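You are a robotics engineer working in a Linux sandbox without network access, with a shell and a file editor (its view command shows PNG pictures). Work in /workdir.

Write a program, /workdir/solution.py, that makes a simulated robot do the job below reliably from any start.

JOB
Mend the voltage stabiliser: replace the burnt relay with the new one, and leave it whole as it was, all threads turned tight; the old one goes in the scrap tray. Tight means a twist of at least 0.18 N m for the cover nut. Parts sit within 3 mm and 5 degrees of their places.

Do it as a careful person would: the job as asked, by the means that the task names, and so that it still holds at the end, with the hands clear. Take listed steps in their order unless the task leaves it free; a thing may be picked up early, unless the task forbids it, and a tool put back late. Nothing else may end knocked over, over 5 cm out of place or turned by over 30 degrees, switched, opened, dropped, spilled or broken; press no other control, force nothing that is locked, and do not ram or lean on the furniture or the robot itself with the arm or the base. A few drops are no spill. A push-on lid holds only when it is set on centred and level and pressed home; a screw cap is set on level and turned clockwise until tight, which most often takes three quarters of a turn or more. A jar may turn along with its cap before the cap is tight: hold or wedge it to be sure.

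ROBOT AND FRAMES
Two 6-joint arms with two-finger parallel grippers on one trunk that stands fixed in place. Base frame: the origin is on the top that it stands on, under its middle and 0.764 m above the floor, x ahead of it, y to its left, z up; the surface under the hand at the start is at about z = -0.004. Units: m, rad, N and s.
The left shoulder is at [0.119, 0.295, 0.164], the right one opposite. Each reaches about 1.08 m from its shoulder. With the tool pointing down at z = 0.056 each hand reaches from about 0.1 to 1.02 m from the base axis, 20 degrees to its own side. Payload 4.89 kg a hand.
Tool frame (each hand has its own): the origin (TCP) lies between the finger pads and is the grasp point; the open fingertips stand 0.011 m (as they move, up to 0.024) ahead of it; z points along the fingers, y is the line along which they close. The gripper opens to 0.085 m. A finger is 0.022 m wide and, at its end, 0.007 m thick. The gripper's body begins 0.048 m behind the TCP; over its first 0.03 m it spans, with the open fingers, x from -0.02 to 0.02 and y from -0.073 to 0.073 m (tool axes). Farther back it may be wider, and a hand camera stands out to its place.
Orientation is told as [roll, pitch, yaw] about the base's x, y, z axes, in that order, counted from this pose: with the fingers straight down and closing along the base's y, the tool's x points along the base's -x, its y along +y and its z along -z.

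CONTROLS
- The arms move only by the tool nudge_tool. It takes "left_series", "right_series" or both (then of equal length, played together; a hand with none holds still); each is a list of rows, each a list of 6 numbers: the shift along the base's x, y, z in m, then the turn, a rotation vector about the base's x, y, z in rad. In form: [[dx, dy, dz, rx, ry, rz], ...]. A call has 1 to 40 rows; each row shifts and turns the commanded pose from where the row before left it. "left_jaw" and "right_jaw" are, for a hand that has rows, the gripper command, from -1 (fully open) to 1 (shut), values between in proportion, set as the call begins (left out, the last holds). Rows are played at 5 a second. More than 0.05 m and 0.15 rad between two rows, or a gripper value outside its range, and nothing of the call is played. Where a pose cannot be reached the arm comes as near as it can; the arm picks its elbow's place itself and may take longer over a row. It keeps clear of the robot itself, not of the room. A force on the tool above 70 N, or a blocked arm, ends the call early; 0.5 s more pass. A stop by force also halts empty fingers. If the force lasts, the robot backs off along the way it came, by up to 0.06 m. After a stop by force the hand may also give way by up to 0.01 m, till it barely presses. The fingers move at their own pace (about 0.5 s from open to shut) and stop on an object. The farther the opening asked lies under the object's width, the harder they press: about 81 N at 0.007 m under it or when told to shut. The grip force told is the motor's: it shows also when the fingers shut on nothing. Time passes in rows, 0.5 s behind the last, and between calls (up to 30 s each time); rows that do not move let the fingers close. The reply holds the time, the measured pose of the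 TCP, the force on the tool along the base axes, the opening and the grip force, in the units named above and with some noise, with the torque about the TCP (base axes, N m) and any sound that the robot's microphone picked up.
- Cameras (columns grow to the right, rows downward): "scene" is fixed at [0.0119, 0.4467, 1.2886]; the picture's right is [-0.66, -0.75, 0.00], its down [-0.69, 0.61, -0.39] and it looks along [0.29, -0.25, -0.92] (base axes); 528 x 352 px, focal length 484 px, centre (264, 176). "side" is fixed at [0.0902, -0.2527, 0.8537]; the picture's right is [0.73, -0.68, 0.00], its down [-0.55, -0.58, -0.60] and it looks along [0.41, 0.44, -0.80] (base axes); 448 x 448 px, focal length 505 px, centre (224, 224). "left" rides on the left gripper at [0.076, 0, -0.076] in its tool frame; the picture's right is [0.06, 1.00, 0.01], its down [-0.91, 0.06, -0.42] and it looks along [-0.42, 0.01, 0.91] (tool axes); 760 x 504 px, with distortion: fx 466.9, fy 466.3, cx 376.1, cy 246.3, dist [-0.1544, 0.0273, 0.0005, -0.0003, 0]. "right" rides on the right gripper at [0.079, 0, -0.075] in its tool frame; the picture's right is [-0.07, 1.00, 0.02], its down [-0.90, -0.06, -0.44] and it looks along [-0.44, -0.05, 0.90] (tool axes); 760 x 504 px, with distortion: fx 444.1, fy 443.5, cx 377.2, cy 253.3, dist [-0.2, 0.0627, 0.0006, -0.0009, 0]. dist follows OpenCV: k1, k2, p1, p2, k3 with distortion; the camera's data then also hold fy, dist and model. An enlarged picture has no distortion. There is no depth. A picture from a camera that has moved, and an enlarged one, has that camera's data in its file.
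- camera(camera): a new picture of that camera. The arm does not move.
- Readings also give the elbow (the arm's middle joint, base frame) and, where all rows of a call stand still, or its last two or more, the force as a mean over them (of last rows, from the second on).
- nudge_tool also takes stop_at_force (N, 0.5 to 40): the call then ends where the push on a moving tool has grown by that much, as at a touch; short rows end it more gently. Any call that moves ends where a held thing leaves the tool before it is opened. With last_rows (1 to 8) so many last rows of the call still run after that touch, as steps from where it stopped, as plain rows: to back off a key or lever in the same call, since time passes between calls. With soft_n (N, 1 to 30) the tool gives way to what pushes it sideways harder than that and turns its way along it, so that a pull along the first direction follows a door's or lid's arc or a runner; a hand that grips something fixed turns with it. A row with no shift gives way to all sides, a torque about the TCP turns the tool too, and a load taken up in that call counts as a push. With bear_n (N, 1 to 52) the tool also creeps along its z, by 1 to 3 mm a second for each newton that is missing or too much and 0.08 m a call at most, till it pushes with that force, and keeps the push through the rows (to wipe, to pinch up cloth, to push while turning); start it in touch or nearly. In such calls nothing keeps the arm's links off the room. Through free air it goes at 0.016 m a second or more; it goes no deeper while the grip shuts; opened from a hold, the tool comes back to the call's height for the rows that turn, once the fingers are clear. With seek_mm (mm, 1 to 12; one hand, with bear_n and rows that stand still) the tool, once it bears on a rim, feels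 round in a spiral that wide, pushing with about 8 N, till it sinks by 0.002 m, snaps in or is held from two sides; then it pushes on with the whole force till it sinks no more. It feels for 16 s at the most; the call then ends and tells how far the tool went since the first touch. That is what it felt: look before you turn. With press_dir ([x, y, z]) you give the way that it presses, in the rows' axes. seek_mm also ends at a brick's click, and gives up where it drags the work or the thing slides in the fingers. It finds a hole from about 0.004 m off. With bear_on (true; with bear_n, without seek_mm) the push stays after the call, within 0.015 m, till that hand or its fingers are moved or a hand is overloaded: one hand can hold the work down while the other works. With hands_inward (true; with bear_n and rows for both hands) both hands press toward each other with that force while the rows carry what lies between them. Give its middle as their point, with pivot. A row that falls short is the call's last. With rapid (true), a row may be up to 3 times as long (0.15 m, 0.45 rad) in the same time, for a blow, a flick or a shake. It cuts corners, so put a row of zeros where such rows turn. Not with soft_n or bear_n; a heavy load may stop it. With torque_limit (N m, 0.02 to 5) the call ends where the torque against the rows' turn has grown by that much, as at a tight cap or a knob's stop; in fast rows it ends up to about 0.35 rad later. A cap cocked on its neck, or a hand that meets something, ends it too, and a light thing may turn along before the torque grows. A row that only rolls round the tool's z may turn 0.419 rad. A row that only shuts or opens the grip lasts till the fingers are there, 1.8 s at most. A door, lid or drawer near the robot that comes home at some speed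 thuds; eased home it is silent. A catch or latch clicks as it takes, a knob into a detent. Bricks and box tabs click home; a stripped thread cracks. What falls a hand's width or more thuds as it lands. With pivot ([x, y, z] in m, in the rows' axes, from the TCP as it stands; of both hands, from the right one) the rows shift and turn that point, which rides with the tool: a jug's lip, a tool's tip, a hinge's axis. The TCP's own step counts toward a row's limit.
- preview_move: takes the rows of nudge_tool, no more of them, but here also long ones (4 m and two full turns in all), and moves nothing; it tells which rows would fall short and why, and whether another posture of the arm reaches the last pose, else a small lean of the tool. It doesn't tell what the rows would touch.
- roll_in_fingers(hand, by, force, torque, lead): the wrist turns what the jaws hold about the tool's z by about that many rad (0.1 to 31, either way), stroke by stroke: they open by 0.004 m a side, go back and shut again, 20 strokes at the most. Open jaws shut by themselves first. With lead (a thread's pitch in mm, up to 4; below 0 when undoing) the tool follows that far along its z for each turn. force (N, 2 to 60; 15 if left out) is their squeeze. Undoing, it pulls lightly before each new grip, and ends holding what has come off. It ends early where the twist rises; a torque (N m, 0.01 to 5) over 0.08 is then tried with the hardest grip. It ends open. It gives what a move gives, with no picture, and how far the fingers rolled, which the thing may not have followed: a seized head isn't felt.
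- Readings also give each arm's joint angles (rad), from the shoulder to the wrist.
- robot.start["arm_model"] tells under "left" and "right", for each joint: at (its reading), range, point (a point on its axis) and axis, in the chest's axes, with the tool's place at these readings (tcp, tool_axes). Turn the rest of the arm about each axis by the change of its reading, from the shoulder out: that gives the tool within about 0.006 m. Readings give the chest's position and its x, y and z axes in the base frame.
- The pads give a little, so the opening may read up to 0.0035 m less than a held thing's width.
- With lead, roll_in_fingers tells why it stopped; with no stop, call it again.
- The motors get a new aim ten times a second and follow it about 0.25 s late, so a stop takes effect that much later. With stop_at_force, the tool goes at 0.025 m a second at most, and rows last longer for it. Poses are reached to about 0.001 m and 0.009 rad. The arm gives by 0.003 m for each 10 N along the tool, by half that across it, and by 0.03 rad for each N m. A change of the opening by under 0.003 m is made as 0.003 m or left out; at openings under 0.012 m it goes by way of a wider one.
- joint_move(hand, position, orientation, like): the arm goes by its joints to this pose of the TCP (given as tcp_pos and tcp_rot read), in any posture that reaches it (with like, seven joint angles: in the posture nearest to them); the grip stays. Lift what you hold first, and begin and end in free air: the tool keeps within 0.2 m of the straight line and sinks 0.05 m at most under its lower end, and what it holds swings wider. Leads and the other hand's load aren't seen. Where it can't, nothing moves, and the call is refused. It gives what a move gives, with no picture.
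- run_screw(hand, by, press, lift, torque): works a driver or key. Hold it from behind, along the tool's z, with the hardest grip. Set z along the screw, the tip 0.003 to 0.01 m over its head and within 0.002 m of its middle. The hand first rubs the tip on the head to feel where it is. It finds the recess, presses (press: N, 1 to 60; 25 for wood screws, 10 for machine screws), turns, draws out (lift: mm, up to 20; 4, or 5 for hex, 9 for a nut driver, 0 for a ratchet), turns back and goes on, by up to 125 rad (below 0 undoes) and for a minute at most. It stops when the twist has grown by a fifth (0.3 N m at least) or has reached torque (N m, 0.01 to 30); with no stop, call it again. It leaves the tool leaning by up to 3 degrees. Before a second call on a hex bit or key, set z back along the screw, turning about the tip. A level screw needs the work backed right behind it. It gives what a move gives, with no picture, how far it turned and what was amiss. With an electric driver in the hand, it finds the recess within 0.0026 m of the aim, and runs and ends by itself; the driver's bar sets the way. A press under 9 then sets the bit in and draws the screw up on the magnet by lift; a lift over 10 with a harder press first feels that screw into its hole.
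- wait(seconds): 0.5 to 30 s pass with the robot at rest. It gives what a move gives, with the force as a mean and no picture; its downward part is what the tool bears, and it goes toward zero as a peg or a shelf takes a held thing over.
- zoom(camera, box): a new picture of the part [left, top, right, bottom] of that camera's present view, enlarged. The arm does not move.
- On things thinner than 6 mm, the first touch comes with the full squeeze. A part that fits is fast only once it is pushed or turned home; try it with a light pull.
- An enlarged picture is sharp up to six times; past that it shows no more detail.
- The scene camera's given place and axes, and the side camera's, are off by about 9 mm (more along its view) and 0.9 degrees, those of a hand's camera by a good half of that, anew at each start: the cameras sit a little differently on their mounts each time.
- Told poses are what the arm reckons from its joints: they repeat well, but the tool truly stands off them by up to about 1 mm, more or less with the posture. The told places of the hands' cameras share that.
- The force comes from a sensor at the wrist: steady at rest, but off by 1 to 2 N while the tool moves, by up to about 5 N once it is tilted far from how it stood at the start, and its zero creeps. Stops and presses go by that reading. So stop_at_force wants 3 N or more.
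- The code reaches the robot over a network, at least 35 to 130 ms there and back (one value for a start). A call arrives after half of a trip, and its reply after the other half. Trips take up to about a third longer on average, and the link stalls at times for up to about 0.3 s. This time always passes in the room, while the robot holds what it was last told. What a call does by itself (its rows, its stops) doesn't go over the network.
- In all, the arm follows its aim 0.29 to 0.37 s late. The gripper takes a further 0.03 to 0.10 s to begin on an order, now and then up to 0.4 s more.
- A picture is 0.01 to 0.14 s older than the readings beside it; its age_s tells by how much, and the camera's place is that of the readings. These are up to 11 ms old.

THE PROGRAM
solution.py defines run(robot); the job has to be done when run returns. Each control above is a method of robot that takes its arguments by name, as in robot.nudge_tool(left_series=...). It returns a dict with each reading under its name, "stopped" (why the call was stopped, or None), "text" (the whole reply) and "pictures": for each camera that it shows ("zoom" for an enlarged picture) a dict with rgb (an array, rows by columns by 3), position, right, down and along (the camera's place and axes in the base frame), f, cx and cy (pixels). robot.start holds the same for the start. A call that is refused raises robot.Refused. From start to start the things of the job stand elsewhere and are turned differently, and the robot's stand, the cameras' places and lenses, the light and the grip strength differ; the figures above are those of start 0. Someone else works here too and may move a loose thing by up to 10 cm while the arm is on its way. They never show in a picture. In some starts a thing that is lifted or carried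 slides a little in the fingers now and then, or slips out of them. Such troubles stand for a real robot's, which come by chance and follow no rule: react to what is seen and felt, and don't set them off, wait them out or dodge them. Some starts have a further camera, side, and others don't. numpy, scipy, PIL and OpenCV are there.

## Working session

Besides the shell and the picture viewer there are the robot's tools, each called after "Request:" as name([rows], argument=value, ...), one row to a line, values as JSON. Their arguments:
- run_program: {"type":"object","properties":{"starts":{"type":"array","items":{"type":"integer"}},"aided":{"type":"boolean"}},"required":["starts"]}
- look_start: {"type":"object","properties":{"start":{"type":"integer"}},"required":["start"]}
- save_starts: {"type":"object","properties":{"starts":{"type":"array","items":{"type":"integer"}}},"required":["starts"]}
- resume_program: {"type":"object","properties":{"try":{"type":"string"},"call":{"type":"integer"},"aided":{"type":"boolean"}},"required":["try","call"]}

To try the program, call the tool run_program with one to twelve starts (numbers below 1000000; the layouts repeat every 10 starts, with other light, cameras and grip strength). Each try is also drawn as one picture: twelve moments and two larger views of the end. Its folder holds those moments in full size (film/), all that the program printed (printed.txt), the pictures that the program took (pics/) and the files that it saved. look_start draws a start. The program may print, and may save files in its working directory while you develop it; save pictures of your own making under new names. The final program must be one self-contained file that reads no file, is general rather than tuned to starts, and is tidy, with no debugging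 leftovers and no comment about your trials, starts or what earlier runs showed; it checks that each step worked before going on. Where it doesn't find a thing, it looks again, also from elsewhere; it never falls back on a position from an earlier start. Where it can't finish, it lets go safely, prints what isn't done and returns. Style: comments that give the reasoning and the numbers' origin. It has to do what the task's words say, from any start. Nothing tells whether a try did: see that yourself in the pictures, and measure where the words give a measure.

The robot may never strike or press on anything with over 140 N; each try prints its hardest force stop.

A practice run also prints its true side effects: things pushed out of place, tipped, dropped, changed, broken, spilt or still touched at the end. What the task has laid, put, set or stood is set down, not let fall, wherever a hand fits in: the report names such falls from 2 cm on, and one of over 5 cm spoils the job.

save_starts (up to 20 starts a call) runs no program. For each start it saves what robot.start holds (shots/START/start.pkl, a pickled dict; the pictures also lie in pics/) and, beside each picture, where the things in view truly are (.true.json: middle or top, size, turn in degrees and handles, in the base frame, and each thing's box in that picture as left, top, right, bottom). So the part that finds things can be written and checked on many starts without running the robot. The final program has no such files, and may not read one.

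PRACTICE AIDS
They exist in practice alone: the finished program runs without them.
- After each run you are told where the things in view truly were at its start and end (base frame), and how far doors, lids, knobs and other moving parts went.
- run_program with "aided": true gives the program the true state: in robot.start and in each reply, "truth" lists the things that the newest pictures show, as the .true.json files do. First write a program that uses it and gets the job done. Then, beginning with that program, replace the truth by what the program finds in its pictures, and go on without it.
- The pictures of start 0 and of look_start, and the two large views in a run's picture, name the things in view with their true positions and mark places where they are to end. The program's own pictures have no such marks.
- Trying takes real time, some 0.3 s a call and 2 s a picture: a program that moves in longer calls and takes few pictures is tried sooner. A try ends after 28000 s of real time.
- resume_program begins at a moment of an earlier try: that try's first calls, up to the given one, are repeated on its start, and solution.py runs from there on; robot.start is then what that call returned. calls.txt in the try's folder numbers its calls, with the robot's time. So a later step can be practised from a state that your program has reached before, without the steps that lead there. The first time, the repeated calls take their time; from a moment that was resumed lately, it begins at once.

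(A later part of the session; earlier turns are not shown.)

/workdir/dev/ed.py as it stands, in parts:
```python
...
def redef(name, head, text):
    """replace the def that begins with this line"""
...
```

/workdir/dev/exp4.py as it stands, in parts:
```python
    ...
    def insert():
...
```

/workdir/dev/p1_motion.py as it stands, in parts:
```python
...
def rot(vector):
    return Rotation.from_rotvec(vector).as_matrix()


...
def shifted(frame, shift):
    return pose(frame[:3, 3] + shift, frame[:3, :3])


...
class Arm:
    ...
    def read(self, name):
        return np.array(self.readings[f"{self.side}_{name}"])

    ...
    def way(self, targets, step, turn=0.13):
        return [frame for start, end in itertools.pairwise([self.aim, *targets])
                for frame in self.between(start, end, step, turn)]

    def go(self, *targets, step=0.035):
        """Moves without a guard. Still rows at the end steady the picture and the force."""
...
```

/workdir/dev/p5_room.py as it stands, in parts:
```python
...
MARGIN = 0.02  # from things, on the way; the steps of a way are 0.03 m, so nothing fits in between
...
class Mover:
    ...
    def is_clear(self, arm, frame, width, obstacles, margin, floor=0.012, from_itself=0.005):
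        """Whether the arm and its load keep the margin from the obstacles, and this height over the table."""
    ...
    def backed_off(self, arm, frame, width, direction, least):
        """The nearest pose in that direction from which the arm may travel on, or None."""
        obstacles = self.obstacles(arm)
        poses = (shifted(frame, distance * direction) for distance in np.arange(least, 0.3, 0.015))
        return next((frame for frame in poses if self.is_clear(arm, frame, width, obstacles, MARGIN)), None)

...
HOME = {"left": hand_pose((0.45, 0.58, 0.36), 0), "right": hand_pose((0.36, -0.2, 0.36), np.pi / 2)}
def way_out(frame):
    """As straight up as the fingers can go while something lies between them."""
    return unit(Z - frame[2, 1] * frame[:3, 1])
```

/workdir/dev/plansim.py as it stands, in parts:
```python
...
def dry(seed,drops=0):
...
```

```bash
cd /workdir && cat dev/p8_job.py
```

```text
# ------------------------------------------------------------------ the job

PITCH = 0.00097  # of the stud's thread, as the nut rises on it
LEAD_IN = 0.0054  # the nut sinks this far over the stud's tip before the thread takes
TIGHT = 0.32  # N m; the job asks for 0.18, and the wrist's reading scatters by 0.05
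NUT_OPENING = 0.038
AWAY = -1.0  # this roll turns the right hand's camera away from the left arm
# Places on the cover's top that are 15 mm inside its edge, and far enough from the nut for a second hand.
HOLDS = np.array([(-65, -45, 73.7), (-68, -25, 73.7), (-35, -48, 73.7), (0, -48, 73.7)]) / 1000
# Beside the relay's end of the box, the right hand needs this room to hold the chassis down.
ELBOW_ROOM = solid(8, box((88, 230), (-55, 25), (0, 100)))


class Job(Handler):
    """The steps of the repair. Each looks first, and acts on what it sees; it returns True once it sees
    that its part is done. So a step is simply begun afresh after a slip or a miss."""

    def __init__(self, robot):
        super().__init__(robot)
        self.chassis, self.cover, self.nut = Thing("chassis", CHASSIS), Thing("cover", COVER), Thing("nut", NUT)
        self.old, self.new = Thing("burnt relay", OLD_RELAY), Thing("new relay", NEW_RELAY)
        self.tray = Thing("scrap tray", TRAY)
        self.snapped = self.tight = False
        self.survey_ways = itertools.cycle([False, True])

    # What is where

    def on_chassis(self, point):
        return pose(self.chassis.world(point), self.chassis.frame[:3, :3])

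    def is_closed(self):
        return np.abs(self.cover.corners[:, 2] - self.table - self.cover.scale * (COVER.corners + COVER_SEAT)[:, 2]).max() < 0.0025

    def in_socket(self, relay):
        x, y, z = self.chassis.local(relay.frame[:3, 3]) - SEAT
        return np.hypot(x, y) < 0.004 and z < 0.009 and tilt(relay.frame) < 0.15  # on the rim it stands 11 mm high

    def on_stud(self):
        x, y, z = self.chassis.local(self.nut.frame[:3, 3]) - STUD_TIP
        return np.hypot(x, y) < 0.004 and z < -0.003 and tilt(self.nut.frame) < 0.2

    def nut_gap(self):
        return self.nut.frame[2, 3] - self.cover.world(NUT_SEAT)[2]

    def work_area(self):
        return [self.chassis, Thing("room to work", ELBOW_ROOM, self.chassis.frame)]

    def is_aside(self, thing):
        return (tilt(thing.frame) < 0.1 and thing.frame[2, 3] < self.table + 0.005
                and all(thing.gap(other) > 0.012 for other in self.work_area()))

    def look_over(self, *things):
        """Brings these things' poses up to date; neighbours share their pictures."""
        views, looked_at = [], None
        for thing in things:
            riders = [(relay, inv(self.chassis.frame) @ relay.frame)
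                      for relay in (self.old, self.new) if relay is not thing and self.in_socket(relay)]
            if not (views and np.linalg.norm(thing.mark - looked_at) < 0.1 and self.refit(thing, views)):
                views, looked_at = self.locate(thing), thing.mark
            if thing is self.cover and self.is_closed():
                self.chassis.frame = at_height(thing.frame, self.table)
            if thing is self.nut and tilt(thing.frame) > np.pi / 2:  # its two faces are alike
                thing.frame = thing.frame @ pose(2 * NUT.mark * thing.scale, rot(np.pi * X))
            for relay, seat in riders:
                relay.frame = self.chassis.frame @ seat

    # Common moves

    def free_hands(self):
        """Lets go of whatever is gripped or held down, and sets down whatever is carried."""
        for arm in (self.left, self.right):
            if not arm.holding:
                arm.load = None
            elif not arm.load:
                arm.set_width(arm.width + 0.012)
        for arm in (self.right, self.left) if self.left.load else (self.left, self.right):
            if not self.is_clear(arm, arm.aim, arm.width, self.obstacles(arm), MARGIN / 2):
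                self.withdraw(arm)
            if arm.load:
                self.put_aside(arm)
            if arm is self.left or self.left.load:
                self.park(arm)

    def put_aside(self, arm):
        self.put_on_table(arm, self.besides(arm.load, self.chassis) + self.work_area() + FIXTURES)

    def stand_aside(self, thing):
        """True if the thing stands upright on the table and out of the way; otherwise moves it toward that."""
        if self.is_aside(thing) and self.is_handy(self.right, thing, 0.002):
            return True
        self.take(self.right, thing, self.any_grasps(self.right, thing, to_right_it=True))
        self.put_aside(self.right)
        return False

    def fetch(self, thing, targets, spared):
        """Takes a standing thing from above to just over one of its targets; returns the hand's goal."""
        arm = self.right

        def rolling(grasp):
            at_target = min(abs(arm.roll(target @ inv(thing.frame) @ grasp)) for target in targets)
            return max(abs(arm.roll(grasp)), at_target)

        self.take(arm, thing, sorted(top_grasps(thing), key=rolling))
        goals = sorted((target @ inv(arm.grip) for target in targets), key=lambda goal: abs(arm.roll(goal) - AWAY))
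        goal = self.approach(arm, goals, arm.width, spared)
        self.check_grip()
        return goal

    # Getting one's bearings

    def take_stock(self, views):
        leaflet = find_leaflet(views, self.table)
        lid = search(Thing("box", COVER_WITH_NUT), views, TABLE_AREA, self.table + COVER_SEAT[2], GROWING, [leaflet])
        print("   box %.2f" % lid.share, lid.scale, check(lid))  # DEV
        if lid.share < SURE:
            raise Trouble("the stabiliser wasn't found")
        for thing in (self.chassis, self.cover, self.nut, self.old, self.new):
            thing.scale = lid.scale
        self.cover.frame, self.chassis.frame = lid.frame, at_height(lid.frame, self.table)
        self.nut.frame, self.old.frame = self.on_chassis(COVER_SEAT + NUT_SEAT), self.on_chassis(SEAT)
        self.tray.frame = self.find_tray(views, TABLE_AREA, [leaflet, lid])
        self.new.frame = search(self.new, views, TABLE_AREA, self.table, SLIDING, [leaflet, lid, self.tray]).frame
        self.things = [leaflet, self.chassis, self.cover, self.nut, self.old, self.new, self.tray]
        self.clutter = find_clutter(views, TABLE_AREA, self.table, self.things)

    def get_bearings(self):
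        self.things = []
        views = self.survey(backward=next(self.survey_ways))
        # The survey only tells the camera's turn. That is enough to find a bare spot to finish the calibration on.
        self.table = calibrate(views, self.table, shift_too=False)
        self.take_stock(views)
        spots = self.bare_spots(self.things + FIXTURES, 0.05)
        room = np.min([thing.distance(spots) for thing in self.besides(self.new)], axis=0)
        merit = np.minimum(room, 0.15) - 0.5 * np.linalg.norm(spots[:, :2] - HOME["right"][:2, 3], axis=1)
        self.calibrate_at(spots[np.argmax(merit)], views)
        self.take_stock(views)
        return True

    def stand_new_relay_up(self):
        self.look_over(self.new)
        return self.stand_aside(self.new)

    # The nut

    def hold_cover(self):
        """The light box would turn with the nut, so the left hand presses on the cover, leaning away from the nut."""
        turns = sorted(np.arange(-1.2, 0.9, 0.2), key=lambda turn: abs(turn + 0.35))
        goals = [pressing(point, heading(self.cover.world(NUT_SEAT) - point) + turn, lean, 0)
                 for lean in (0.75, 0.6) for point in self.cover.world(HOLDS) for turn in turns]
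        self.left.press(self.approach(self.left, goals, 0, [self.cover, self.chassis], margins=(0.018, 0.01)), 20)

    def at_nut(self, roll):
        return self.right.rolled(self.nut.mark + (tip_length(0.025) - NUT.depth) * Z, -Z, roll)

    def reach_for_nut(self):
        goals = [self.at_nut(AWAY + more) for more in (0, 0.7, -0.7)]
        goal = self.approach(self.right, goals, NUT_OPENING, [self.nut, self.cover, self.chassis])
        self.hold_cover()
        self.glance(self.nut)
        if self.right.feel(goal, force=6, step=0.005):
            raise Trouble("the fingers met something on the way to the nut")

    def free_rolls(self):
        """The ends of the roll about the nut within which the camera stays clear of the other hand."""
        arm, obstacles = self.right, self.obstacles(self.right, self.nut, self.cover, self.chassis)
        ends = []
        for limit in (-2.85, 2.85):
            rolls = np.linspace(arm.roll(arm.aim), limit, 20)
            clear = itertools.takewhile(lambda roll: self.is_clear(arm, self.at_nut(roll), NUT_OPENING, obstacles, 0.006), rolls)
            ends.append([rolls[0], *clear][-1])
        if ends[1] - ends[0] < 1.5:
            raise Trouble("there is no room to turn the nut")
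        return ends

    def spin(self, roll, width, **options):
        """Sets the fingers, then rolls about the nut. Rows that only roll may turn 0.419 rad."""
        arm = self.right
        self.left.keep_pressing()
        now = arm.roll(arm.aim)
        rolls = np.linspace(now, roll, 2 + int(abs(roll - now) / 0.4))
        return arm.play([arm.aim] * 3 + [self.at_nut(roll) for roll in rolls], width, **options)

    def stroke(self, start, end, width, **options):
        """Turns the nut by one stroke of the wrist, following it along its thread. Rising rolls screw it on."""
        def follow(roll):
            height = first_height + PITCH * (start - roll) / (2 * np.pi)
            self.nut.frame = at_height(self.nut.frame, np.clip(height, self.cover.world(NUT_SEAT)[2], self.thread_top() + 0.001))

        first_height = self.nut.frame[2, 3]
        self.spin(start, NUT_OPENING)
        follow(end)
        stopped = self.spin(end, width, **options)
        follow(self.right.roll(self.right.aim))
        return stopped

    def thread_top(self):
        return self.chassis.world(STUD_TIP)[2] - LEAD_IN

    def unscrew_nut(self):
        arm, (low, high) = self.right, self.free_rolls()
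        for _ in range(int(60 / (high - low))):  # the whole thread takes 41 rad
            self.stroke(high, low, 0)
            if not arm.holding:
                raise Trouble("the fingers lost the nut")
            if self.nut.frame[2, 3] > self.thread_top() - 0.0015:
                grip = inv(self.at_nut(low)) @ self.nut.frame
                if not arm.feel(shifted(arm.aim, 0.008 * Z)):  # a light pull tells whether it has come off
                    arm.grip, arm.load = grip, self.nut
                    return
        raise Trouble("the nut didn't come off")

    def tighten_nut(self, low, high):
        """Turns on in short steps with the hardest grip; tells whether two of them met a tight nut's twist."""
        self.spin(low, NUT_OPENING)
        idle, twists = self.right.read("wrist_torque")[2], []
        for roll in np.arange(low + 0.3, high, 0.3)[:8]:  # on a seated nut, each step adds about 0.08 N m
            self.spin(roll, 0)
            twists.append(self.right.read("wrist_torque")[2] - idle)  # at once: the pads creep, and the twist fades
            if len(twists) > 1 and not 0.1 < sorted(twists)[-2] < TIGHT:  # a free nut takes 0.06 at most
                break
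        print("   twists", idle, np.round(twists, 2), "gap %.1f" % (1000 * self.nut_gap()))  # DEV
        return sorted(twists)[-2] > 0.22  # weak pads may slip short of TIGHT

    def screw_nut_down(self):
        low, high = self.free_rolls()
        for _ in range(int(80 / (high - low))):
            # In these fast strokes the stop comes late, so the grip is light enough to slip before the thread suffers.
            stopped = self.stroke(low, high, 0.025 * self.nut.scale - 0.0028, torque_limit=0.2)
            if self.nut_gap() < (0.002 if stopped else 0.0001) and self.tighten_nut(low, high):
                self.tight = True
                return
        raise Trouble("the nut didn't get tight")

    def take_nut_off(self):
        self.look_over(*([self.cover] if self.on_stud() else []), self.nut)
        if not self.on_stud():
            return self.stand_aside(self.nut)
        self.reach_for_nut()
        self.unscrew_nut()
        return False

    def put_nut_on(self):
        arm = self.right
        self.look_over(self.cover, self.nut)
        if self.on_stud():
            if self.tight and self.nut_gap() < 0.002:
                return True
            self.reach_for_nut()
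            if self.tight:  # tight, yet not down: it is cocked
                self.tight = False
                return self.unscrew_nut()
        elif self.stand_aside(self.nut):
            targets = [level(*self.chassis.world(STUD_TIP), yaw) for yaw in np.linspace(0, 2 * np.pi, 12, endpoint=False)]
            goal = self.fetch(self.nut, targets, [self.cover, self.chassis])
            self.hold_cover()
            if arm.lower(goal, late=LEAD_IN + 0.006) > -0.004:
                arm.seek()
            if arm.pose[2, 3] - goal[2, 3] > -0.003:
                raise Trouble("the nut didn't find the stud")
            arm.load = None
        else:
            return False
        self.screw_nut_down()
        return False

    # The cover

    def take_cover_off(self):
        self.look_over(self.cover)
        return self.stand_aside(self.cover)

    def put_cover_on(self):
        arm = self.right
        self.look_over(*([self.chassis] if self.is_aside(self.cover) else []), self.cover)
        if self.is_closed():
            return True
        if self.stand_aside(self.cover):
            goal = self.fetch(self.cover, [self.on_chassis(COVER_SEAT)], [self.chassis, self.new])
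            if arm.lower(goal, early=0.02) > 0.003:
                arm.seek()
            if arm.pose[2, 3] - goal[2, 3] > 0.011:  # off by 1 mm, it stops 14 mm high; less comes from a slide
                raise Trouble("the cover didn't find its place")
            self.release(arm)
        return False

    # The relays

    def pull_old_relay(self):
        """The socket holds harder than the chassis weighs: the right hand holds it down, astride the relay."""
        left, right = self.left, self.right
        # Turned away from a near leaflet, the hand moves in a little to keep both fingertips on the plate.
        goals = [pressing(self.chassis.world((0.079 - 0.029 * abs(turn), SEAT[1], 0.0196)),
                          heading(-self.chassis.frame[:, 0]) + turn, 0.52 + 0.3 * abs(turn), 0.05)
                 for turn in (0, 0.1, -0.1, 0.2, -0.2)]
        right.press(self.approach(right, goals, 0.05, [self.chassis, self.old]), 32)
        grip = self.grip(left, self.old, [grasp_of(self.old, 0, slant) for slant in (0.37, 0.33)])
        right.keep_pressing()
        start, idle = left.aim, left.read("force")[2]
        left.go(shifted(start, 0.028 * Z), step=0.0012)  # the plug's 11 mm, and the arm's give at 50 N
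        if idle - left.read("force")[2] > 6 or not left.holding:
            left.feel(start)
            raise Trouble("the burnt relay didn't come out")
        left.grip, left.load = grip, self.old
        self.withdraw(right)
        self.withdraw(left)

    def scrap_old_relay(self):
        left = self.left
        views = self.look_round(self.tray, 0.33)
        self.tray.frame = self.find_tray(views, self.tray.mark[:2] + [[-0.13], [0.13]], self.besides(self.tray, self.old))
        if not (self.in_socket(self.old) or self.refit(self.old, views)):
            self.look_over(self.old)
        x, y, z = self.tray.local(self.old.mark)
        if max(abs(x), abs(y)) < 0.045 and z < 0.036:
            return True
        self.look_over(self.chassis)
        if self.in_socket(self.old):
            self.pull_old_relay()
        else:
            self.look_over(self.old)
            self.park(self.right)
            grasps = self.any_grasps(left, self.old, to_right_it=False)
            # The tray may stand so near to the arm's foot that only a leaning hand gets in.
            self.take(left, self.old, sorted(grasps, key=lambda grasp: round(abs(grasp[2, 0] + 0.35), 1)))
        spots = self.tray.mark + np.outer((0, 0.009, 0.018), unit((self.tray.mark - left.base) * (1, 1, 0)))
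        self.set_down(left, self.standings(left, spots, self.table + TRAY_FLOOR, 36), (0.012, 0.009, 0.006, SQUEEZE))
        return False

    def plug_new_relay_in(self):
        arm = self.right
        self.look_over(self.chassis, self.new)
        if self.in_socket(self.new):
            if self.snapped and self.new.frame[2, 3] - self.chassis.world(SEAT)[2] < 0.002:
                return True
            # Pads may slide before the plug is home; shut fingertips on its top can't.
            top = self.new.world((0, 0, 0.0434)) + tip_length(0) * Z
            goal = self.approach(arm, [arm.rolled(top, -Z, roll) for roll in (0, 1, -1)], 0, [self.new])
            arm.lower(goal)
            self.snapped = arm.feel(shifted(goal, -0.03 * Z), force=40, step=0.003)
        elif self.stand_aside(self.new):
            seat = self.on_chassis(SEAT)
            goal = self.fetch(self.new, [seat, seat @ level(0, 0, 0, np.pi)], [self.chassis])  # it fits either way round
            if arm.lower(goal, early=0.016) > 0.008:
                arm.seek()
            arm.feel(shifted(arm.aim, -0.03 * Z), force=40)
            self.snapped = "snap" in self.readings["text"]
            if arm.pose[2, 3] - goal[2, 3] > 0.008:
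                raise Trouble("the new relay didn't find the socket")
            self.release(arm)
        return False

    # The whole

    def achieve(self, step):
        """A step takes two rounds, or up to four for a thing that lies awkwardly; the rest are for troubles."""
        failed = False
        for _ in range(15):
            try:
                self.free_hands()
                if failed:
                    self.park(self.right)  # other ways are open from there
                if step():
                    return True
                failed = False
            except Trouble as trouble:
                failed = True
                print(f"Beginning afresh: {trouble}.")
                dump(self)  # DEV
        return False

    def finish(self):
        """Leaves with empty hands, even where no tidy way is left."""
        try:
            self.free_hands()
            self.park(self.right)
        except Trouble:
            for arm in (self.left, self.right):
                with contextlib.suppress(Trouble):
                    if arm.load:
                        arm.feel(at_height(arm.aim, self.table), step=0.005)
                    arm.load = None
                    arm.set_width(arm.width + SPARE)
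                    arm.feel(shifted(arm.aim, 0.1 * Z), force=15, step=0.005)


def run(robot):
    job = Job(robot)
    steps = [("find the things", job.get_bearings),
             ("stand the new relay up", job.stand_new_relay_up),
             ("take the nut off", job.take_nut_off),
             ("take the cover off", job.take_cover_off),
             ("put the burnt relay in the scrap tray", job.scrap_old_relay),
             ("plug the new relay in", job.plug_new_relay_in),
             ("put the cover on", job.put_cover_on),
             ("screw the nut tight", job.put_nut_on)]
    for arm in (job.right, job.left):
        with contextlib.suppress(Trouble):
            arm.go(at_height(arm.aim, 0.38))  # above all that stands on the table, wherever that may be
    while steps and job.achieve(steps[0][1]):
        print("== done:", steps[0][0], job.readings["clock"])  # DEV
        steps.pop(0)
    job.finish()
    print("Not done: " + "; ".join(name for name, _ in steps) + "." if steps else "The stabiliser is mended.")
```

```bash
cd /workdir && cat dev/plansim.py dev/ed.py dev/build.py dev/tr.sh dev/ctx.sh dev/devtail.py dev/trace.py
```

```text
"""kinematic dry run of the job's planning on random layouts"""
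_n=__name__; __name__='x'; exec(open('/workdir/tmp/t11.py').read()); __name__=_n
import builtins, traceback
LOG=[]
def print(*a,**k): LOG.append(' '.join(map(str,a)))
def dump(j): LOG.append('   at '+' > '.join(f.name for f in traceback.extract_tb(sys.exc_info()[2])[1:]))
def layout(seed):
    rs=np.random.default_rng(seed); j=job(10+seed%10); j.mount=mount_of(10+seed%10)
    if seed<10: return j
    base=[(t,t.frame.copy()) for t in j.things]; L=j.things[0]
    while True:
        c=pose((0.38,0.13,0)); G=c@level(*rs.uniform(-0.04,0.04,2),0,rs.uniform(-.15,.15))@inv(c)
        for grp,dx,da in (([L],0.03,0.15),([j.chassis,j.cover,j.nut,j.old],0.02,0.3),([j.new],0.03,0.4),([j.tray],0.03,0.3)):
            f0=dict(base)[grp[0]]; o=pose(f0[:3,3]); M=o@level(*rs.uniform(-dx,dx,2),0,rs.uniform(-da,da))@inv(o)
            for t in grp: t.frame=G@M@dict(base)[t]
        if (L.gap(j.cover)>0.015 and j.tray.gap(j.cover)>0.015 and j.new.gap(j.cover)>0.03 and L.gap(j.tray)>0.02
            and np.linalg.norm((j.tray.mark-j.left.base)[:2])>0.14 and j.new.mark[0]>0.17 and j.cover.mark[0]>0.28): return j
def dry(seed,drops=0):
    global RANDOM; RANDOM=np.random.default_rng(seed)
    LOG.clear(); j=layout(seed); rs=np.random.default_rng(seed+1000); S={'w':{'left':OPEN,'right':OPEN},'hold':{'left':False,'right':False},'rows':0,'pics':0,'drops':drops}
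    truth={}
    def play(a,poses,width=None,**o):
        S['rows']+=len(poses)+3
        if width is not None: S['w'][a.side]=width; S['hold'][a.side]=False
        drop=a.load and S['drops'] and len(poses)>5 and rs.random()<0.15
        end=poses[rs.integers(len(poses))] if drop else poses[-1]
        setpose(j,a,end,S['w'][a.side]); a.aim=end; j.readings[a.side+'_finger_force']=80*S['hold'][a.side]; j.readings['text']='snap'
        if a.load:
            t=a.load; t.frame=a.aim@a.grip
            if drop:
                for _ in range(200):
                    A=rot(rs.uniform(-3.2,3.2)*Z)@t.shape.rests[rs.integers(len(t.shape.rests))]
                    if t is j.cover: A=rot(rs.normal(0,.1)*Z)@t.frame[:3,:3]
                    f=pose([*(t.frame[:2,3]+rs.normal(0,0.01+0.0005*_+(0 if t is j.cover else 0.03),2)),set_on(t,A,j.table)],A)
                    if all(t.at(f).gap(o)>0.002 for o in j.besides(t)+FIXTURES):
                        truth[t]=f; S['drops']-=1; S['w'][a.side]=0; S['hold'][a.side]=False; j.readings[a.side+'_finger_force']=0; j.readings[a.side+'_gripper_width']=0
                        print('DROP',t.name,f[:3,3],f[2,:3],'gap %.3f'%min(t.at(f).gap(o) for o in j.besides(t)))
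                        raise Trouble('slipped')
    Arm.play=play
    Arm.reaches=lambda a,t:True
    def lower(a,goal,early=0,late=0):
        if a.load is j.nut and late>0.011 and late<0.0119: goal=shifted(goal,-LEAD_IN*Z); a.play([goal]); return -LEAD_IN
        a.play([goal]); return 0
    Arm.lower=lower
    Arm.keep_pressing=lambda a:None
    def feel(a,target,force=4,step=0):
        if force>=40: return True
        a.play([target]); return False
    Arm.feel=feel
    class V: pass
    def snapshot():
        v=V(); v.place=(j.right.aim@j.mount)[:3,3]; S['pics']+=1; return v
    j.snapshot=snapshot
    def refit(t,views):
        if t in truth: t.frame=truth.pop(t)
        return True
    j.refit=refit; j.glance=lambda t:None; j.check_grip=lambda:None; j.find_tray=lambda *a:j.tray.frame
    grip0=j.grip
    def grip(arm,thing,grasps):
        sw=Arm.set_width
        def set_width(w):
            if w==0: S['w'][arm.side]=width_across(thing,arm.aim); S['hold'][arm.side]=True; arm.play([arm.aim])
            else: sw(arm,w)
        arm.set_width=set_width
        try: return grip0(arm,thing,grasps)
        finally: del arm.set_width
    j.grip=grip
    def unscrew():
        lo,hi=j.free_rolls(); print('rolls %.1f'%(hi-lo)); j.nut.frame=at_height(j.nut.frame,j.thread_top()); S['w']['right']=0.025; S['hold']['right']=True
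        j.right.play([j.at_nut(lo)]); j.right.grip,j.right.load=inv(j.right.aim)@j.nut.frame,j.nut; j.right.play([shifted(j.right.aim,0.008*Z)])
    def screw():
        lo,hi=j.free_rolls(); print('rolls %.1f'%(hi-lo)); j.nut.frame=at_height(j.nut.frame,j.cover.world(NUT_SEAT)[2]); j.right.play([j.at_nut(lo+0.6)]); j.tight=True
    j.unscrew_nut,j.screw_nut_down=unscrew,screw
    t0=time.process_time(); bad=None
    for name in ('stand_new_relay_up','take_nut_off','take_cover_off','scrap_old_relay','plug_new_relay_in','put_cover_on','put_nut_on'):
        if not j.achieve(getattr(j,name)): bad=name; break
        print('==',name,S['rows'],[t.frame[:2,3] for t in (j.new,j.nut,j.cover)])
    if not bad:
        try: j.free_hands(); j.park(j.right)
        except Trouble: bad='finish'
    return dict(seed=seed,bad=bad,cpu=time.process_time()-t0,rows=S['rows'],pics=S['pics'],log=list(LOG)),j
def one(a):
    try: return dry(*a)[0]
    except Exception: return dict(seed=a[0],bad='CRASH',cpu=0,rows=0,pics=0,log=LOG+['Beg '+traceback.format_exc()])
def plot(j,out='/workdir/tmp/m.png'):
    im=np.full((700,600,3),255,np.uint8); px=lambda P:np.c_[P[:,0]*550+120,380-P[:,1]*550].astype(np.int32)
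    for t in j.things+FIXTURES: cv2.polylines(im,[cv2.convexHull(px(t.corners))],True,(0,0,0))
    for a,c in ((j.left,(255,0,0)),(j.right,(0,0,255))):
        for t in bulk(a,a.aim,a.width) or []: cv2.polylines(im,[cv2.convexHull(px(t.corners))],True,c)
    for p in px(j.clutter): cv2.circle(im,tuple(map(int,p)),1,(0,160,0))
    if out: cv2.imwrite(out,im)
    return im
if __name__=='__main__':
    from multiprocessing import Pool
    seeds=eval(sys.argv[1]); d=int(sys.argv[2]); n=0; R_=[]
    with Pool(int(os.environ.get("NP",2))) as p:
        for r in p.imap(one,[(s,d) for s in seeds]):
            R_.append(r); T=[l for l in r['log'] if l.startswith(('Beg','   at','DROP')) and 'slipped' not in l and not l.endswith('play')]
            if r['bad'] or any(l.startswith('Beg') for l in T): builtins.print(r['seed'],r['bad'],'cpu %.0f rows %d'%(r['cpu'],r['rows']),' '.join(dict.fromkeys(T)).replace('Beginning afresh: ','')[:(2000 if r['bad']=='CRASH' else 420)],flush=True)
    builtins.print('failed',sum(bool(r['bad']) for r in R_),'of',len(R_),'cpu',np.percentile([r['cpu'] for r in R_],[50,90,100]),'rows',np.percentile([r['rows'] for r in R_],[50,90,100]),'pics',np.percentile([r['pics'] for r in R_],[50,90,100]))
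def sub(name, *pairs):
    import glob
    p = glob.glob('/workdir/dev/%s_*.py' % name)[0]; s = open(p).read()
    for a, b in zip(pairs[::2], pairs[1::2]):
        assert s.count(a) == 1, (s.count(a), a)
        s = s.replace(a, b)
    open(p, 'w').write(s)
def redef(name, head, text):
    """replace the def that begins with this line"""
    import glob, re
    p = glob.glob('/workdir/dev/%s_*.py' % name)[0]; L = open(p).read().split('\n')
    i = [k for k, l in enumerate(L) if l.strip().startswith(head)]; assert len(i) == 1, (head, i); i = i[0]
    ind = len(L[i]) - len(L[i].lstrip()); j = i + 1
    while j < len(L) and (not L[j].strip() or len(L[j]) - len(L[j].lstrip()) > ind): j += 1
    while not L[j - 1].strip(): j -= 1
    if not text:
        while j < len(L) and not L[j].strip(): j += 1
    open(p, 'w').write('\n'.join(L[:i] + (text.strip('\n').split('\n') if text else []) + L[j:]))
import sys,glob,re
mode=sys.argv[1] if len(sys.argv)>1 else 'dev'
s=''.join(open(f).read() for f in sorted(glob.glob('/workdir/dev/p[0-9]_*.py')))
if mode=='final': s=''.join(l for l in s.splitlines(True) if not l.rstrip().endswith('# DEV'))
else:
    s+=open('/workdir/dev/trace.py').read()+'\n'
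    for extra in sys.argv[2:]: s+=open(extra).read()+'\n'
    s+=open('/workdir/dev/devtail.py').read()
compile(s,'solution.py','exec'); open('/workdir/solution.py','w').write(s); print(len(s.splitlines()),'lines')
#!/bin/bash
# tr.sh RUN  : the trace without the plain calls
grep -v '^#' runs/$1/trace.txt | uniq | cut -c1-${2:-170}
#!/bin/bash
# ctx.sh RUN PATTERN [before] [max]
grep -v "preview" runs/$1/trace.txt | grep -B${3:-6} -A1 -m${4:-1} "$2" | sed "s/nudge //; s/'stop_at_force'/saf/; s/stopped in row/row/; s/, / /g" | cut -c1-${5:-190}

_T = [None]
def check(t):
    """error against the truth, in mm and degrees"""
    r = _T[0]
    names = {'box':'stabiliser cover','cover':'stabiliser cover','chassis':'stabiliser chassis','nut':'cover nut','tray':'scrap tray'}
    tr = r.truth.get(names.get(t.name, t.name))
    lo, hi = t.shape.corners.min(0), t.shape.corners.max(0)
    if t.shape is CHASSIS: lo[2] = 0
    c = t.world((lo+hi)/2); me = '@%s tilt %.0f' % ((c*1000).round().astype(int), np.degrees(tilt(t.frame)))
    if not tr: return me
    yaw = heading(t.frame[:,0]) if tilt(t.frame) < 1 else heading(-t.frame[:,2])
    return me + ' ERR %s yaw %.1f truetilt %s' % (((c-tr['centre'])*1000).round(1), (np.degrees(yaw)-tr['yaw']+90) % 180-90, tr['tilt'])
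_D = []
def dump(j):
    import pickle, traceback, sys
    print('      at', ' > '.join('%s:%d' % (f.name, f.lineno) for f in traceback.extract_tb(sys.exc_info()[2])[1:]))
    _D.append({'n': _T[0].n, 'table': j.table, 'clutter': j.clutter, 'correction': j.correction.copy(), 'mount': j.mount, 'readings': {k: v for k, v in j.readings.items() if k != 'pictures'},
               'things': [(t.name, t.frame, t.scale, t.shape.corners if t.name == 'leaflet' else None) for t in j.things], 'truth': dict(_T[0].truth),
               'arms': [(a.aim, a.load and a.load.name, a.grip) for a in (j.left, j.right)]})
    pickle.dump(_D, open('dump.pkl', 'wb'))
_run = run
def run(robot):
    import pickle, traceback, time
    np.set_printoptions(suppress=True, linewidth=200)
    _T[0] = robot = _Trace(robot)
    try: _run(robot)
    except Exception: print(traceback.format_exc()); raise
    finally:
        pickle.dump(robot.log, open('log.pkl','wb')); print('cpu', time.process_time())
        L = [l.strip()[:110] for l in open('trace.txt') if l.startswith(('Beginning','Not done','The stab','FORCED'))]; _b.print(' | '.join(L[:4]+L[4:][-2:]))

# ---- development tracing
import builtins as _b
_LOG = open('trace.txt', 'w', buffering=1)
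def print(*a, **k): _b.print(*a, file=_LOG)
class _Trace:
    def __init__(s, robot):
        s._r = robot; s.start = dict(robot.start); s.Refused = robot.Refused; s.n = 0; s.truth = {}; s.log=[]
        if 'arm_model' not in s.start: s.start['arm_model'] = _ARM_MODEL
        s._take(robot.start)
    def _take(s, rep):
        for x in rep.get('truth') or []: s.truth[x['name']] = x
    def __getattr__(s, name):
        f = getattr(s._r, name)
        def call(**kw):
            try: rep = f(**kw)
            except s.Refused as e:
                print('REFUSED', name, e); raise
            s.n += 1; s._take(rep)
            if name in ('camera','zoom'):
                s.log.append({'n':s.n,'name':name,'kw':kw,**{k:v for k,v in rep.items() if k not in('pictures','text')}})
                return rep
            if name == 'preview_move':
                print('#%d preview'%s.n, rep['text'][:110]); return rep
            h = 'left' if 'left_series' in kw or kw.get('hand')=='left' else 'right'
            o = {k:(round(v,3) if isinstance(v,float) else v) for k,v in kw.items() if 'series' not in k and k!='hand'}
            ex = [l for l in rep['text'].split('\n') if not l.startswith(('left_','right_','chest','clock','right joints','left joints'))]
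            ex = ' | '.join(ex).replace('the force on the tool changed by as much as was asked; the commanded pose now lies on the row\'s line, as far along as the tool got','TOUCH')
            print('#%d t%.0f %s %s'%(s.n,rep['clock'],name[:5],h[0]), rep[h+'_tcp_pos'], rep[h+'_tcp_rot'], 'F', rep[h+'_force'], 'T', rep[h+'_wrist_torque'], 'w', rep[h+'_gripper_width'], rep[h+'_finger_force'], o or '', ex, ('OTHER %s' % f2) if np.linalg.norm(f2 := rep[('right' if h == 'left' else 'left') + '_force']) > 5 else '')
            return rep
        return call
_ARM_MODEL = {'left': {'at': [-0.44, -0.15586, 0.00017, 1.78826, 1.63171, 1.57149, -0.43947], 'range': [[-2.96706, 2.96706], [-1.65806, 1.95477], [0.0, 0.0], [0.03491, 2.86234], [-1.15192, 4.76475], [-2.96706, 2.96706], [-3.05433, 3.05433]], 'point': [[0.06, 0.42, 0.0], [0.1188, 0.2951, 0.0], [0.1188, 0.2951, 0.0], [0.0033, 0.3856, 0.4199], [0.3572, 0.5522, 0.3958], [0.4114, 0.4373, 0.3958], [0.5017, 0.48, 0.2957]], 'axis': [[0.0, 0.0, -1.0], [-0.426, 0.9047, 0.0], [0.0, 0.0, 0.0], [-0.426, 0.9047, 0.0], [0.426, -0.9047, 0.0], [0.9047, 0.426, -0.0006], [0.0008, -0.0004, 1.0]], 'slides': [False, False, False, False, False, False, False], 'tcp': [0.5016, 0.48, 0.1537], 'tool_axes': [[-1.0, -0.0005, 0.0008], [-0.0005, 1.0, 0.0004], [-0.0008, 0.0004, -1.0]]}, 'right': {'at': [0.54, 0.17942, 0.0, 1.54985, 1.72857, 1.57097, 0.53931], 'range': [[-2.96706, 2.96706], [-1.65806, 1.95477], [0.0, 0.0], [0.03491, 2.86234], [-1.15192, 4.76475], [-2.96706, 2.96706], [-3.05433, 3.05433]], 'point': [[0.06, -0.42, 0.0], [-0.0109, -0.3016, 0.0], [-0.0109, -0.3016, 0.0], [0.1215, -0.375, 0.4182], [0.4535, -0.176, 0.3563], [0.3882, -0.0671, 0.3563], [0.4739, -0.0157, 0.2563]], 'axis': [[0.0, 0.0, 1.0], [-0.5141, 0.8577, 0.0], [0.0, 0.0, 0.0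], [-0.5141, 0.8577, 0.0], [0.5141, -0.8577, 0.0], [-0.8577, -0.5141, 0.0007], [-0.0005, -0.0005, -1.0]], 'slides': [False, False, False, False, False, False, False], 'tcp': [0.4738, -0.0158, 0.1142], 'tool_axes': [[-1.0, -0.0007, 0.0005], [-0.0007, 1.0, -0.0005], [-0.0005, -0.0005, -1.0]]}}
```

```bash
cd /workdir && cat > tmp/v1.py <<'E'
__name__='x'
exec(open('/workdir/dev/plansim.py').read())
import builtins
P=builtins.print
np.set_printoptions(suppress=True,precision=3,linewidth=200)
for seed in (3,5,145):
    r,j=dry(seed)
    a=j.left
    P(seed,r['bad'],'left',a.aim[:3,3],'right',j.right.aim[:3,3])
    straight=[a.aim]+a.way([HOME['left']],0.03)
    L=[]
    for f in straight:
        b=j.backed_off(a,f,a.width,Z,0)
        L.append(None if b is None else round(b[2,3]-f[2,3],3))
    P(L)
E
OMP_NUM_THREADS=1 python tmp/v1.py
```

```text
3 take_nut_off left [0.289 0.223 0.13 ] right [0.388 0.21  0.116]
[np.float64(0.0), np.float64(0.285), np.float64(0.255), np.float64(0.24), np.float64(0.225), np.float64(0.03), np.float64(0.0), np.float64(0.0), np.float64(0.0), np.float64(0.0), np.float64(0.0), np.float64(0.0), np.float64(0.0), np.float64(0.0), np.float64(0.0), np.float64(0.0), np.float64(0.0)]
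5 take_nut_off left [0.236 0.199 0.126] right [0.345 0.169 0.112]
[np.float64(0.0), np.float64(0.27), np.float64(0.255), np.float64(0.24), np.float64(0.045), np.float64(0.03), np.float64(0.0), np.float64(0.0), np.float64(0.0), np.float64(0.0), np.float64(0.0), np.float64(0.0), np.float64(0.0), np.float64(0.0), np.float64(0.0), np.float64(0.0), np.float64(0.0), np.float64(0.0)]
145 take_nut_off left [0.241 0.192 0.126] right [0.353 0.175 0.112]
[np.float64(0.0), np.float64(0.27), np.float64(0.255), np.float64(0.255), np.float64(0.225), np.float64(0.03), np.float64(0.0), np.float64(0.0), np.float64(0.0), np.float64(0.0), np.float64(0.0), np.float64(0.0), np.float64(0.0), np.float64(0.0), np.float64(0.0), np.float64(0.0), np.float64(0.0), np.float64(0.0)]
```

```bash
cd /workdir && grep -n "backed_off" dev/*.py tmp/u1.py | cut -c1-120; cat > tmp/e1.py <<'E'
import sys; sys.path.insert(0,'dev')
from ed import *
redef('p5','def backed_off','''
    def room_at(self, arm, frame, width, direction, least=0.0):
        """How far from the pose, in that direction, the arm has room to travel; infinity if it hasn't within 0.3 m."""
        obstacles = self.obstacles(arm)
        return next((distance for distance in np.arange(least, 0.3, 0.015)
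                     if self.is_clear(arm, shifted(frame, distance * direction), width, obstacles, MARGIN)), np.inf)
''')
redef('p5','def route','''
    def route(self, arm, stops, width):
        """The straight way, raised only as far as things need it: what slips from the fingers then falls least."""
        straight, lifts = [arm.aim] + arm.way(stops, 0.03), []
        for frame in straight:
            lifts.append(self.room_at(arm, frame, width, Z))
            if np.inf in lifts[1:]:  # however cramped it stands now, the arm may leave
                return None
        lifts = ndimage.grey_closing(ndimage.maximum_filter(np.nan_to_num(lifts, posinf=0), 3), 5)
        way = [shifted(frame, lift * Z) for frame, lift in zip(straight, lifts)] + stops[-1:]
        # Higher isn't always clearer, as under the other arm; so the smoothed way is checked once more.
        obstacles = self.obstacles(arm)
        clear = (self.is_clear(arm, frame, width, obstacles, MARGIN / 2) for frame in arm.way(way, 0.03))
        return way if any(clear) and all(clear) else None  # all that follow the first clear pose
''')
redef('p5','def detours','''
    def detours(self, arm, goal, width):
        """Stops on the way to try: none, then beside the worst of it, as the post or the other arm, then at home."""
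        yield []
        straight = arm.way([goal], 0.03)
        lifts = [self.room_at(arm, frame, width, Z) for frame in straight]
        worst = [frame for frame, lift in zip(straight, lifts) if lift == max(lifts)]
        for distance, n in itertools.product((0.04, 0.08, 0.14), range(8)):
            stop = shifted(worst[len(worst) // 2], distance * rot(n * np.pi / 4 * Z) @ X)
            if self.is_clear(arm, stop, width, self.obstacles(arm), MARGIN):
                yield [stop]
        yield [HOME[arm.side]]
''')
redef('p5','def withdraw','''
    def withdraw(self, arm, direction=None):
        """Backs the hand out of close quarters by the shorter way, slowly enough for the robot's own force stop."""
        ways = [direction] if direction is not None else [way_out(arm.aim)] + ([] if arm.load else [-arm.aim[:3, 2]])
        distances = [self.room_at(arm, arm.aim, arm.width, way, 0.03) for way in ways]
        arm.go(shifted(arm.aim, np.nan_to_num(min(distances), posinf=0.03) * ways[np.argmin(distances)]), step=0.01)
''')
E
python tmp/e1.py && cat tmp/t11.py | head -30 && time OMP_NUM_THREADS=1 python dev/plansim.py "range(60)" 0
```

```text
dev/p5_room.py:78:    def backed_off(self, arm, frame, width, direction, least):
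dev/p5_room.py:88:            raised = self.backed_off(arm, frame, width, Z, 0)
dev/p5_room.py:102:        blocked = [frame for frame in arm.way([goal], 0.03) if self.backed_off(arm, frame, width, Z, 
dev/p5_room.py:155:        exits = [frame for way in ways if (frame := self.backed_off(arm, arm.aim, arm.width, way, 0.0
tmp/u1.py:21:                    b=j.backed_off(j.left,f,0,Z,0)
exec(open('/workdir/dev/lab.py').read())
class R: Refused=KeyError
def setpose(j,a,f,w):
    j.readings[a.side+'_tcp_pos']=f[:3,3]; j.readings[a.side+'_tcp_rot']=Rotation.from_matrix(f[:3,:3]@np.diag([-1.,1,-1])).as_euler('xyz'); j.readings[a.side+'_gripper_width']=w; a.resync()
def job(s):
    r=R(); r.start=pickle.load(open(f'shots/{s}/start.pkl','rb')); j=Job(r); f=f'tmp/stock{s}.pkl'
    if not os.path.exists(f):
        W,zt,T,sc=dataset(s); j.table=zt; j.take_stock(W[:7]); pickle.dump((zt,j.clutter,[(t.name,t.frame,t.scale,t.shape.corners) for t in j.things]),open(f,'wb'))
    j.table,j.clutter,th=pickle.load(open(f,'rb')); by={t.name:t for t in (j.chassis,j.cover,j.nut,j.old,j.new,j.tray)}; j.things=[]
    for n,fr,sc,c in th:
        t=by.get(n) or Thing(n,solid(4,c*1000)); t.frame,t.scale=fr,sc; j.things.append(t)
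    for a in (j.left,j.right): setpose(j,a,HOME[a.side],OPEN)
    return j
if __name__=='__main__':
  for s in range(10,20):
    j=self=job(s); o=j.entrance(j.right,j.at_nut(AWAY),NUT_OPENING,[j.nut,j.cover,j.chassis],0.012,0); setpose(j,j.right,o,NUT_OPENING)
    points = self.cover.world([(x, y, NUT_SEAT[2]) for x, y in ((-0.065, -0.045), (-0.068, -0.025), (0, -0.048))])
    goals = [((i,turn,lean),pressing(point, heading(self.cover.world(NUT_SEAT) - point) + turn, lean, 0)) for lean in (0.75, 0.6) for i,point in enumerate(points) for turn in (-0.4, 0, -0.8, 0.4, 0.8)]
    for m in (0.018,0.01):
        ok=[(k,g) for k,g in goals if j.entrance(j.left,g,0,[j.cover,j.chassis],m,0) is not None]
        if ok: break
    msg=''
    if ok:
        setpose(j,j.left,ok[0][1],0); setpose(j,j.right,j.at_nut(AWAY),NUT_OPENING); msg=(m,len(ok),ok[0][0],np.round(j.free_rolls(),1))
    # the pull and the tray
    j=self=job(s); j.things=j.besides(j.cover,j.nut,j.new); left,right=j.left,j.right
    edge, yaw = self.chassis.world((0.079, SEAT[1], 0.0196)), heading(-self.chassis.frame[:, 0])
    g=pressing(edge,yaw,0.52,0.05); a=j.entrance(right,g,0.05,[j.chassis,j.old],0,0) is not None; setpose(j,right,g,0.05)
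    b=[int(j.entrance(left,grasp_of(j.old,0,sl),0.051,[j.old],0,0) is not None) for sl in (0.36,0.31,0.42)]
    setpose(j,right,HOME['right'],OPEN); c=[]
23 put_nut_on cpu 24 rows 2173 the left arm has no way out.    at free_hands > park
35 put_nut_on cpu 34 rows 1969 the left arm has no way out.    at free_hands > park
failed 2 of 60 cpu [12.26 14.57 33.57] rows [2200.5 2289.9 2311. ] pics [57. 57. 57.]
real	6m37.156s
user	12m56.732s
sys	0m0.174s
```

```bash
cd /workdir && dev/tr.sh 024_start37 150
```

```text
   calibration [   0.  -771.1 -212.8    3.2   13.6    2.5    0.5] 0.75 [455, 207, 104, 44, 15, 6, 371, 190, 79, 23, 10, 298, 121, 49, 31, 336, 146, 57
   box 0.86 0.968091713903673 @[429  74  54] tilt 0 ERR [ 1.  -5.7  0.4] yaw -0.3 truetilt 0
   tray 0.70 @[373 351  16] tilt 0 ERR [ 0.4 -2.2  0.5] yaw -0.7 truetilt 0
   calibration [ 0.   4.8  3.2  2.  15.2  3.6  0.1] 0.87 [207, 44, 6, 0, 0, 0, 0, 0, 0, 121, 31, 12, 8, 15, 1, 10, 0, 174, 52, 85, 153, 47, 71, 15, 8,
   box 0.87 0.9679472485470971 @[428  80  54] tilt 0 ERR [ 0.2  0.5 -0. ] yaw -0.4 truetilt 0
   tray 0.70 @[372 357  15] tilt 0 ERR [-0.9  4.1  0.1] yaw -1.3 truetilt 0
== done: find the things 58.0
   refit new relay 0.01 -80 @[326 -55  23] tilt 10 ERR [ 27.5 -70.3  10.1] yaw -88.3 truetilt 90
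   searched new relay 0.68 120 @[299  16  13] tilt 91 ERR [-0.   0.6 -0.2] yaw -0.2 truetilt 90
   refit new relay 0.66 152 @[299  15  13] tilt 90 ERR [ 0.2  0.4 -0. ] yaw -0.3 truetilt 90
   glance new relay 0.72 62 @[299  15  13] tilt 90 ERR [ 0.2  0.4 -0. ] yaw -0.1 truetilt 90
   refit new relay 0.65 154 @[259 -26  13] tilt 90 ERR [-0.6  0.3 -0. ] yaw -0.4 truetilt 90
   glance new relay 0.86 62 @[259 -26  13] tilt 90 ERR [-0.6  0.4 -0. ] yaw -0.4 truetilt 90
   refit new relay 0.62 86 @[260   0  21] tilt 0 ERR [0.1 0.  0.1] yaw 0.4 truetilt 0
== done: stand the new relay up 186.5
   refit cover 0.75 217 @[428  81  53] tilt 0 ERR [ 0.3  0.6 -0.7] yaw -0.4 truetilt 0
   refit nut 0.71 96 @[467  78  86] tilt 0 ERR [ 0.3  0.5 -0.8] yaw 76.4 truetilt 0
   glance nut 0.63 25 @[467  77  86] tilt 0 ERR [ 0.1  0.5 -0.8] yaw 76.5 truetilt 0
   refit nut 0.67 85 @[477 240   8] tilt 0 ERR [-0.7  0.5  0.1] yaw 12.1 truetilt 0
== done: take the nut off 362.4
   refit cover 0.77 241 @[427  81  53] tilt 0 ERR [ 0.3  0.8 -0.7] yaw 0.4 truetilt 0
   glance cover 0.80 62 @[427  81  53] tilt 0 ERR [ 0.3  0.8 -0.7] yaw 0.3 truetilt 0
   refit cover 0.78 244 @[219 134  48] tilt 0 ERR [-0.2  0.6 -0.4] yaw -0.2 truetilt 0
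== done: take the cover off 420.0
   tray 0.74 @[373 353  15] tilt 0 ERR [-0.3  0.3  0.1] yaw -0.2 truetilt 0
   refit chassis 0.81 524 @[428  80  43] tilt 0 ERR [-0.1  0.9 -0.7] yaw 0.4 truetilt 0
   tray 0.73 @[373 353  15] tilt 0 ERR [-1.   0.1  0.1] yaw 0.1 truetilt 0
   refit burnt relay 0.55 69 @[373 354  24] tilt 0 ERR [-0.   0.3 -0.6] yaw 0.6 truetilt 0
== done: put the burnt relay in the scrap tray 530.1
   refit chassis 0.81 570 @[426  82  44] tilt 0 ERR [ 0.2  0.2 -0.2] yaw -0.2 truetilt 0
   refit new relay 0.61 85 @[260   0  21] tilt 0 ERR [0.  0.1 0.1] yaw 0.2 truetilt 0
   glance new relay 0.55 28 @[260   0  21] tilt 0 ERR [0.1 0.2 0.1] yaw 0.1 truetilt 0
   grip new relay 0.68 27 moved -0.1 was @[409  41  87] tilt 0 ERR [-0.4  0.1 -0.1] yaw 0.5 truetilt 0
   refit chassis 0.81 525 @[427  80  44] tilt 0 ERR [-0.6  0.4 -0.4] yaw -0.3 truetilt 0
   refit new relay 0.78 95 @[408  41  45] tilt 0 ERR [-0.   0.5 -1.4] yaw 0.3 truetilt 0
   refit chassis 0.80 513 @[427  80  43] tilt 0 ERR [-0.5  0.4 -0.7] yaw -0.3 truetilt 0
   refit new relay 0.78 95 @[408  41  44] tilt 0 ERR [-0.5  0.5 -0.6] yaw 1.4 truetilt 1
   refit chassis 0.80 516 @[428  81  43] tilt 0 ERR [-0.4  0.6 -0.7] yaw -0.3 truetilt 0
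   refit new relay 0.83 111 @[409  41  44] tilt 0 ERR [-0.4  1.1 -0.6] yaw 0.9 truetilt 1
   refit chassis 0.80 512 @[428  81  44] tilt 0 ERR [-0.5  0.5 -0.4] yaw -0.3 truetilt 0
   refit new relay 0.83 105 @[409  41  44] tilt 0 ERR [-0.1  0.5 -0.6] yaw 0.3 truetilt 1
   refit chassis 0.81 521 @[427  80  44] tilt 0 ERR [-0.5  0.4 -0.3] yaw -0.3 truetilt 0
   refit new relay 0.82 102 @[409  40  44] tilt 0 ERR [-0.4  0.2 -0.9] yaw -0.5 truetilt 1
   refit chassis 0.81 521 @[427  81  43] tilt 0 ERR [-0.7  0.5 -0.5] yaw -0.3 truetilt 0
   refit new relay 0.85 115 @[409  40  44] tilt 0 ERR [-0.1  0.5 -0.7] yaw 0.1 truetilt 1
   refit chassis 0.80 513 @[427  80  43] tilt 0 ERR [-0.6  0.4 -0.5] yaw -0.3 truetilt 0
   refit new relay 0.83 110 @[409  41  44] tilt 0 ERR [-0.2  0.8 -1.3] yaw 0.9 truetilt 1
   refit chassis 0.81 522 @[427  80  44] tilt 0 ERR [-0.5  0.5 -0.3] yaw -0.3 truetilt 0
   refit new relay 0.83 111 @[408  41  44] tilt 0 ERR [-0.6  1.  -0.4] yaw 1.5 truetilt 1
   refit chassis 0.80 517 @[427  80  43] tilt 0 ERR [-0.5  0.3 -0.6] yaw -0.3 truetilt 0
   refit new relay 0.83 111 @[408  41  43] tilt 0 ERR [-0.6  0.7 -0.6] yaw 1.9 truetilt 1
   refit chassis 0.80 517 @[427  80  44] tilt 0 ERR [-0.6  0.4 -0.5] yaw -0.3 truetilt 0
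   refit new relay 0.81 98 @[408  40  43] tilt 0 ERR [-0.5  0.3 -1.2] yaw -0.5 truetilt 1
== done: plug the new relay in 959.0
   refit chassis 0.80 510 @[427  80  43] tilt 0 ERR [-0.5  0.5 -0.6] yaw -0.3 truetilt 0
   refit cover 0.71 207 @[218 134  48] tilt 0 ERR [-0.5  0.7 -0.4] yaw -0.2 truetilt 0
   glance cover 0.86 70 @[218 134  48] tilt 0 ERR [-0.5  0.6 -0.4] yaw -0.3 truetilt 0
   grip cover 0.74 33 moved 0.2 was @[427  81 158] tilt 0 ERR [-0.2  0.1  0.4] yaw -0.2 truetilt 0
   refit cover 0.78 248 @[427  81  53] tilt 0 ERR [-0.1  0.4 -0.9] yaw -0.3 truetilt 0
== done: put the cover on 1040.3
   refit cover 0.78 246 @[427  81  53] tilt 0 ERR [-0.4  0.3 -0.7] yaw -0.3 truetilt 0
   refit nut 0.66 84 @[477 240   8] tilt 0 ERR [-0.7  0.5  0.1] yaw 8.6 truetilt 0
   glance nut 0.66 28 @[477 239   8] tilt 0 ERR [-0.8  0.4  0.1] yaw 10.1 truetilt 0
   grip nut 0.60 14 moved 0.0 was @[465  76 127] tilt 0 ERR [ 0.3  0.6 -0.4] yaw 8.7 truetilt 0
   twists 0.02 [0.19 0.22 0.29 0.33 0.39] gap 0.0
   refit cover 0.75 217 @[428  76  53] tilt 0 ERR [-0.4  0.9 -0.8] yaw -0.2 truetilt 0
   refit nut 0.84 89 @[466  71  85] tilt 0 ERR [-0.5  0.3 -0.4] yaw 81.9 truetilt 0
== done: screw the nut tight 1274.0
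The stabiliser is mended.
cpu 89.444763953
```

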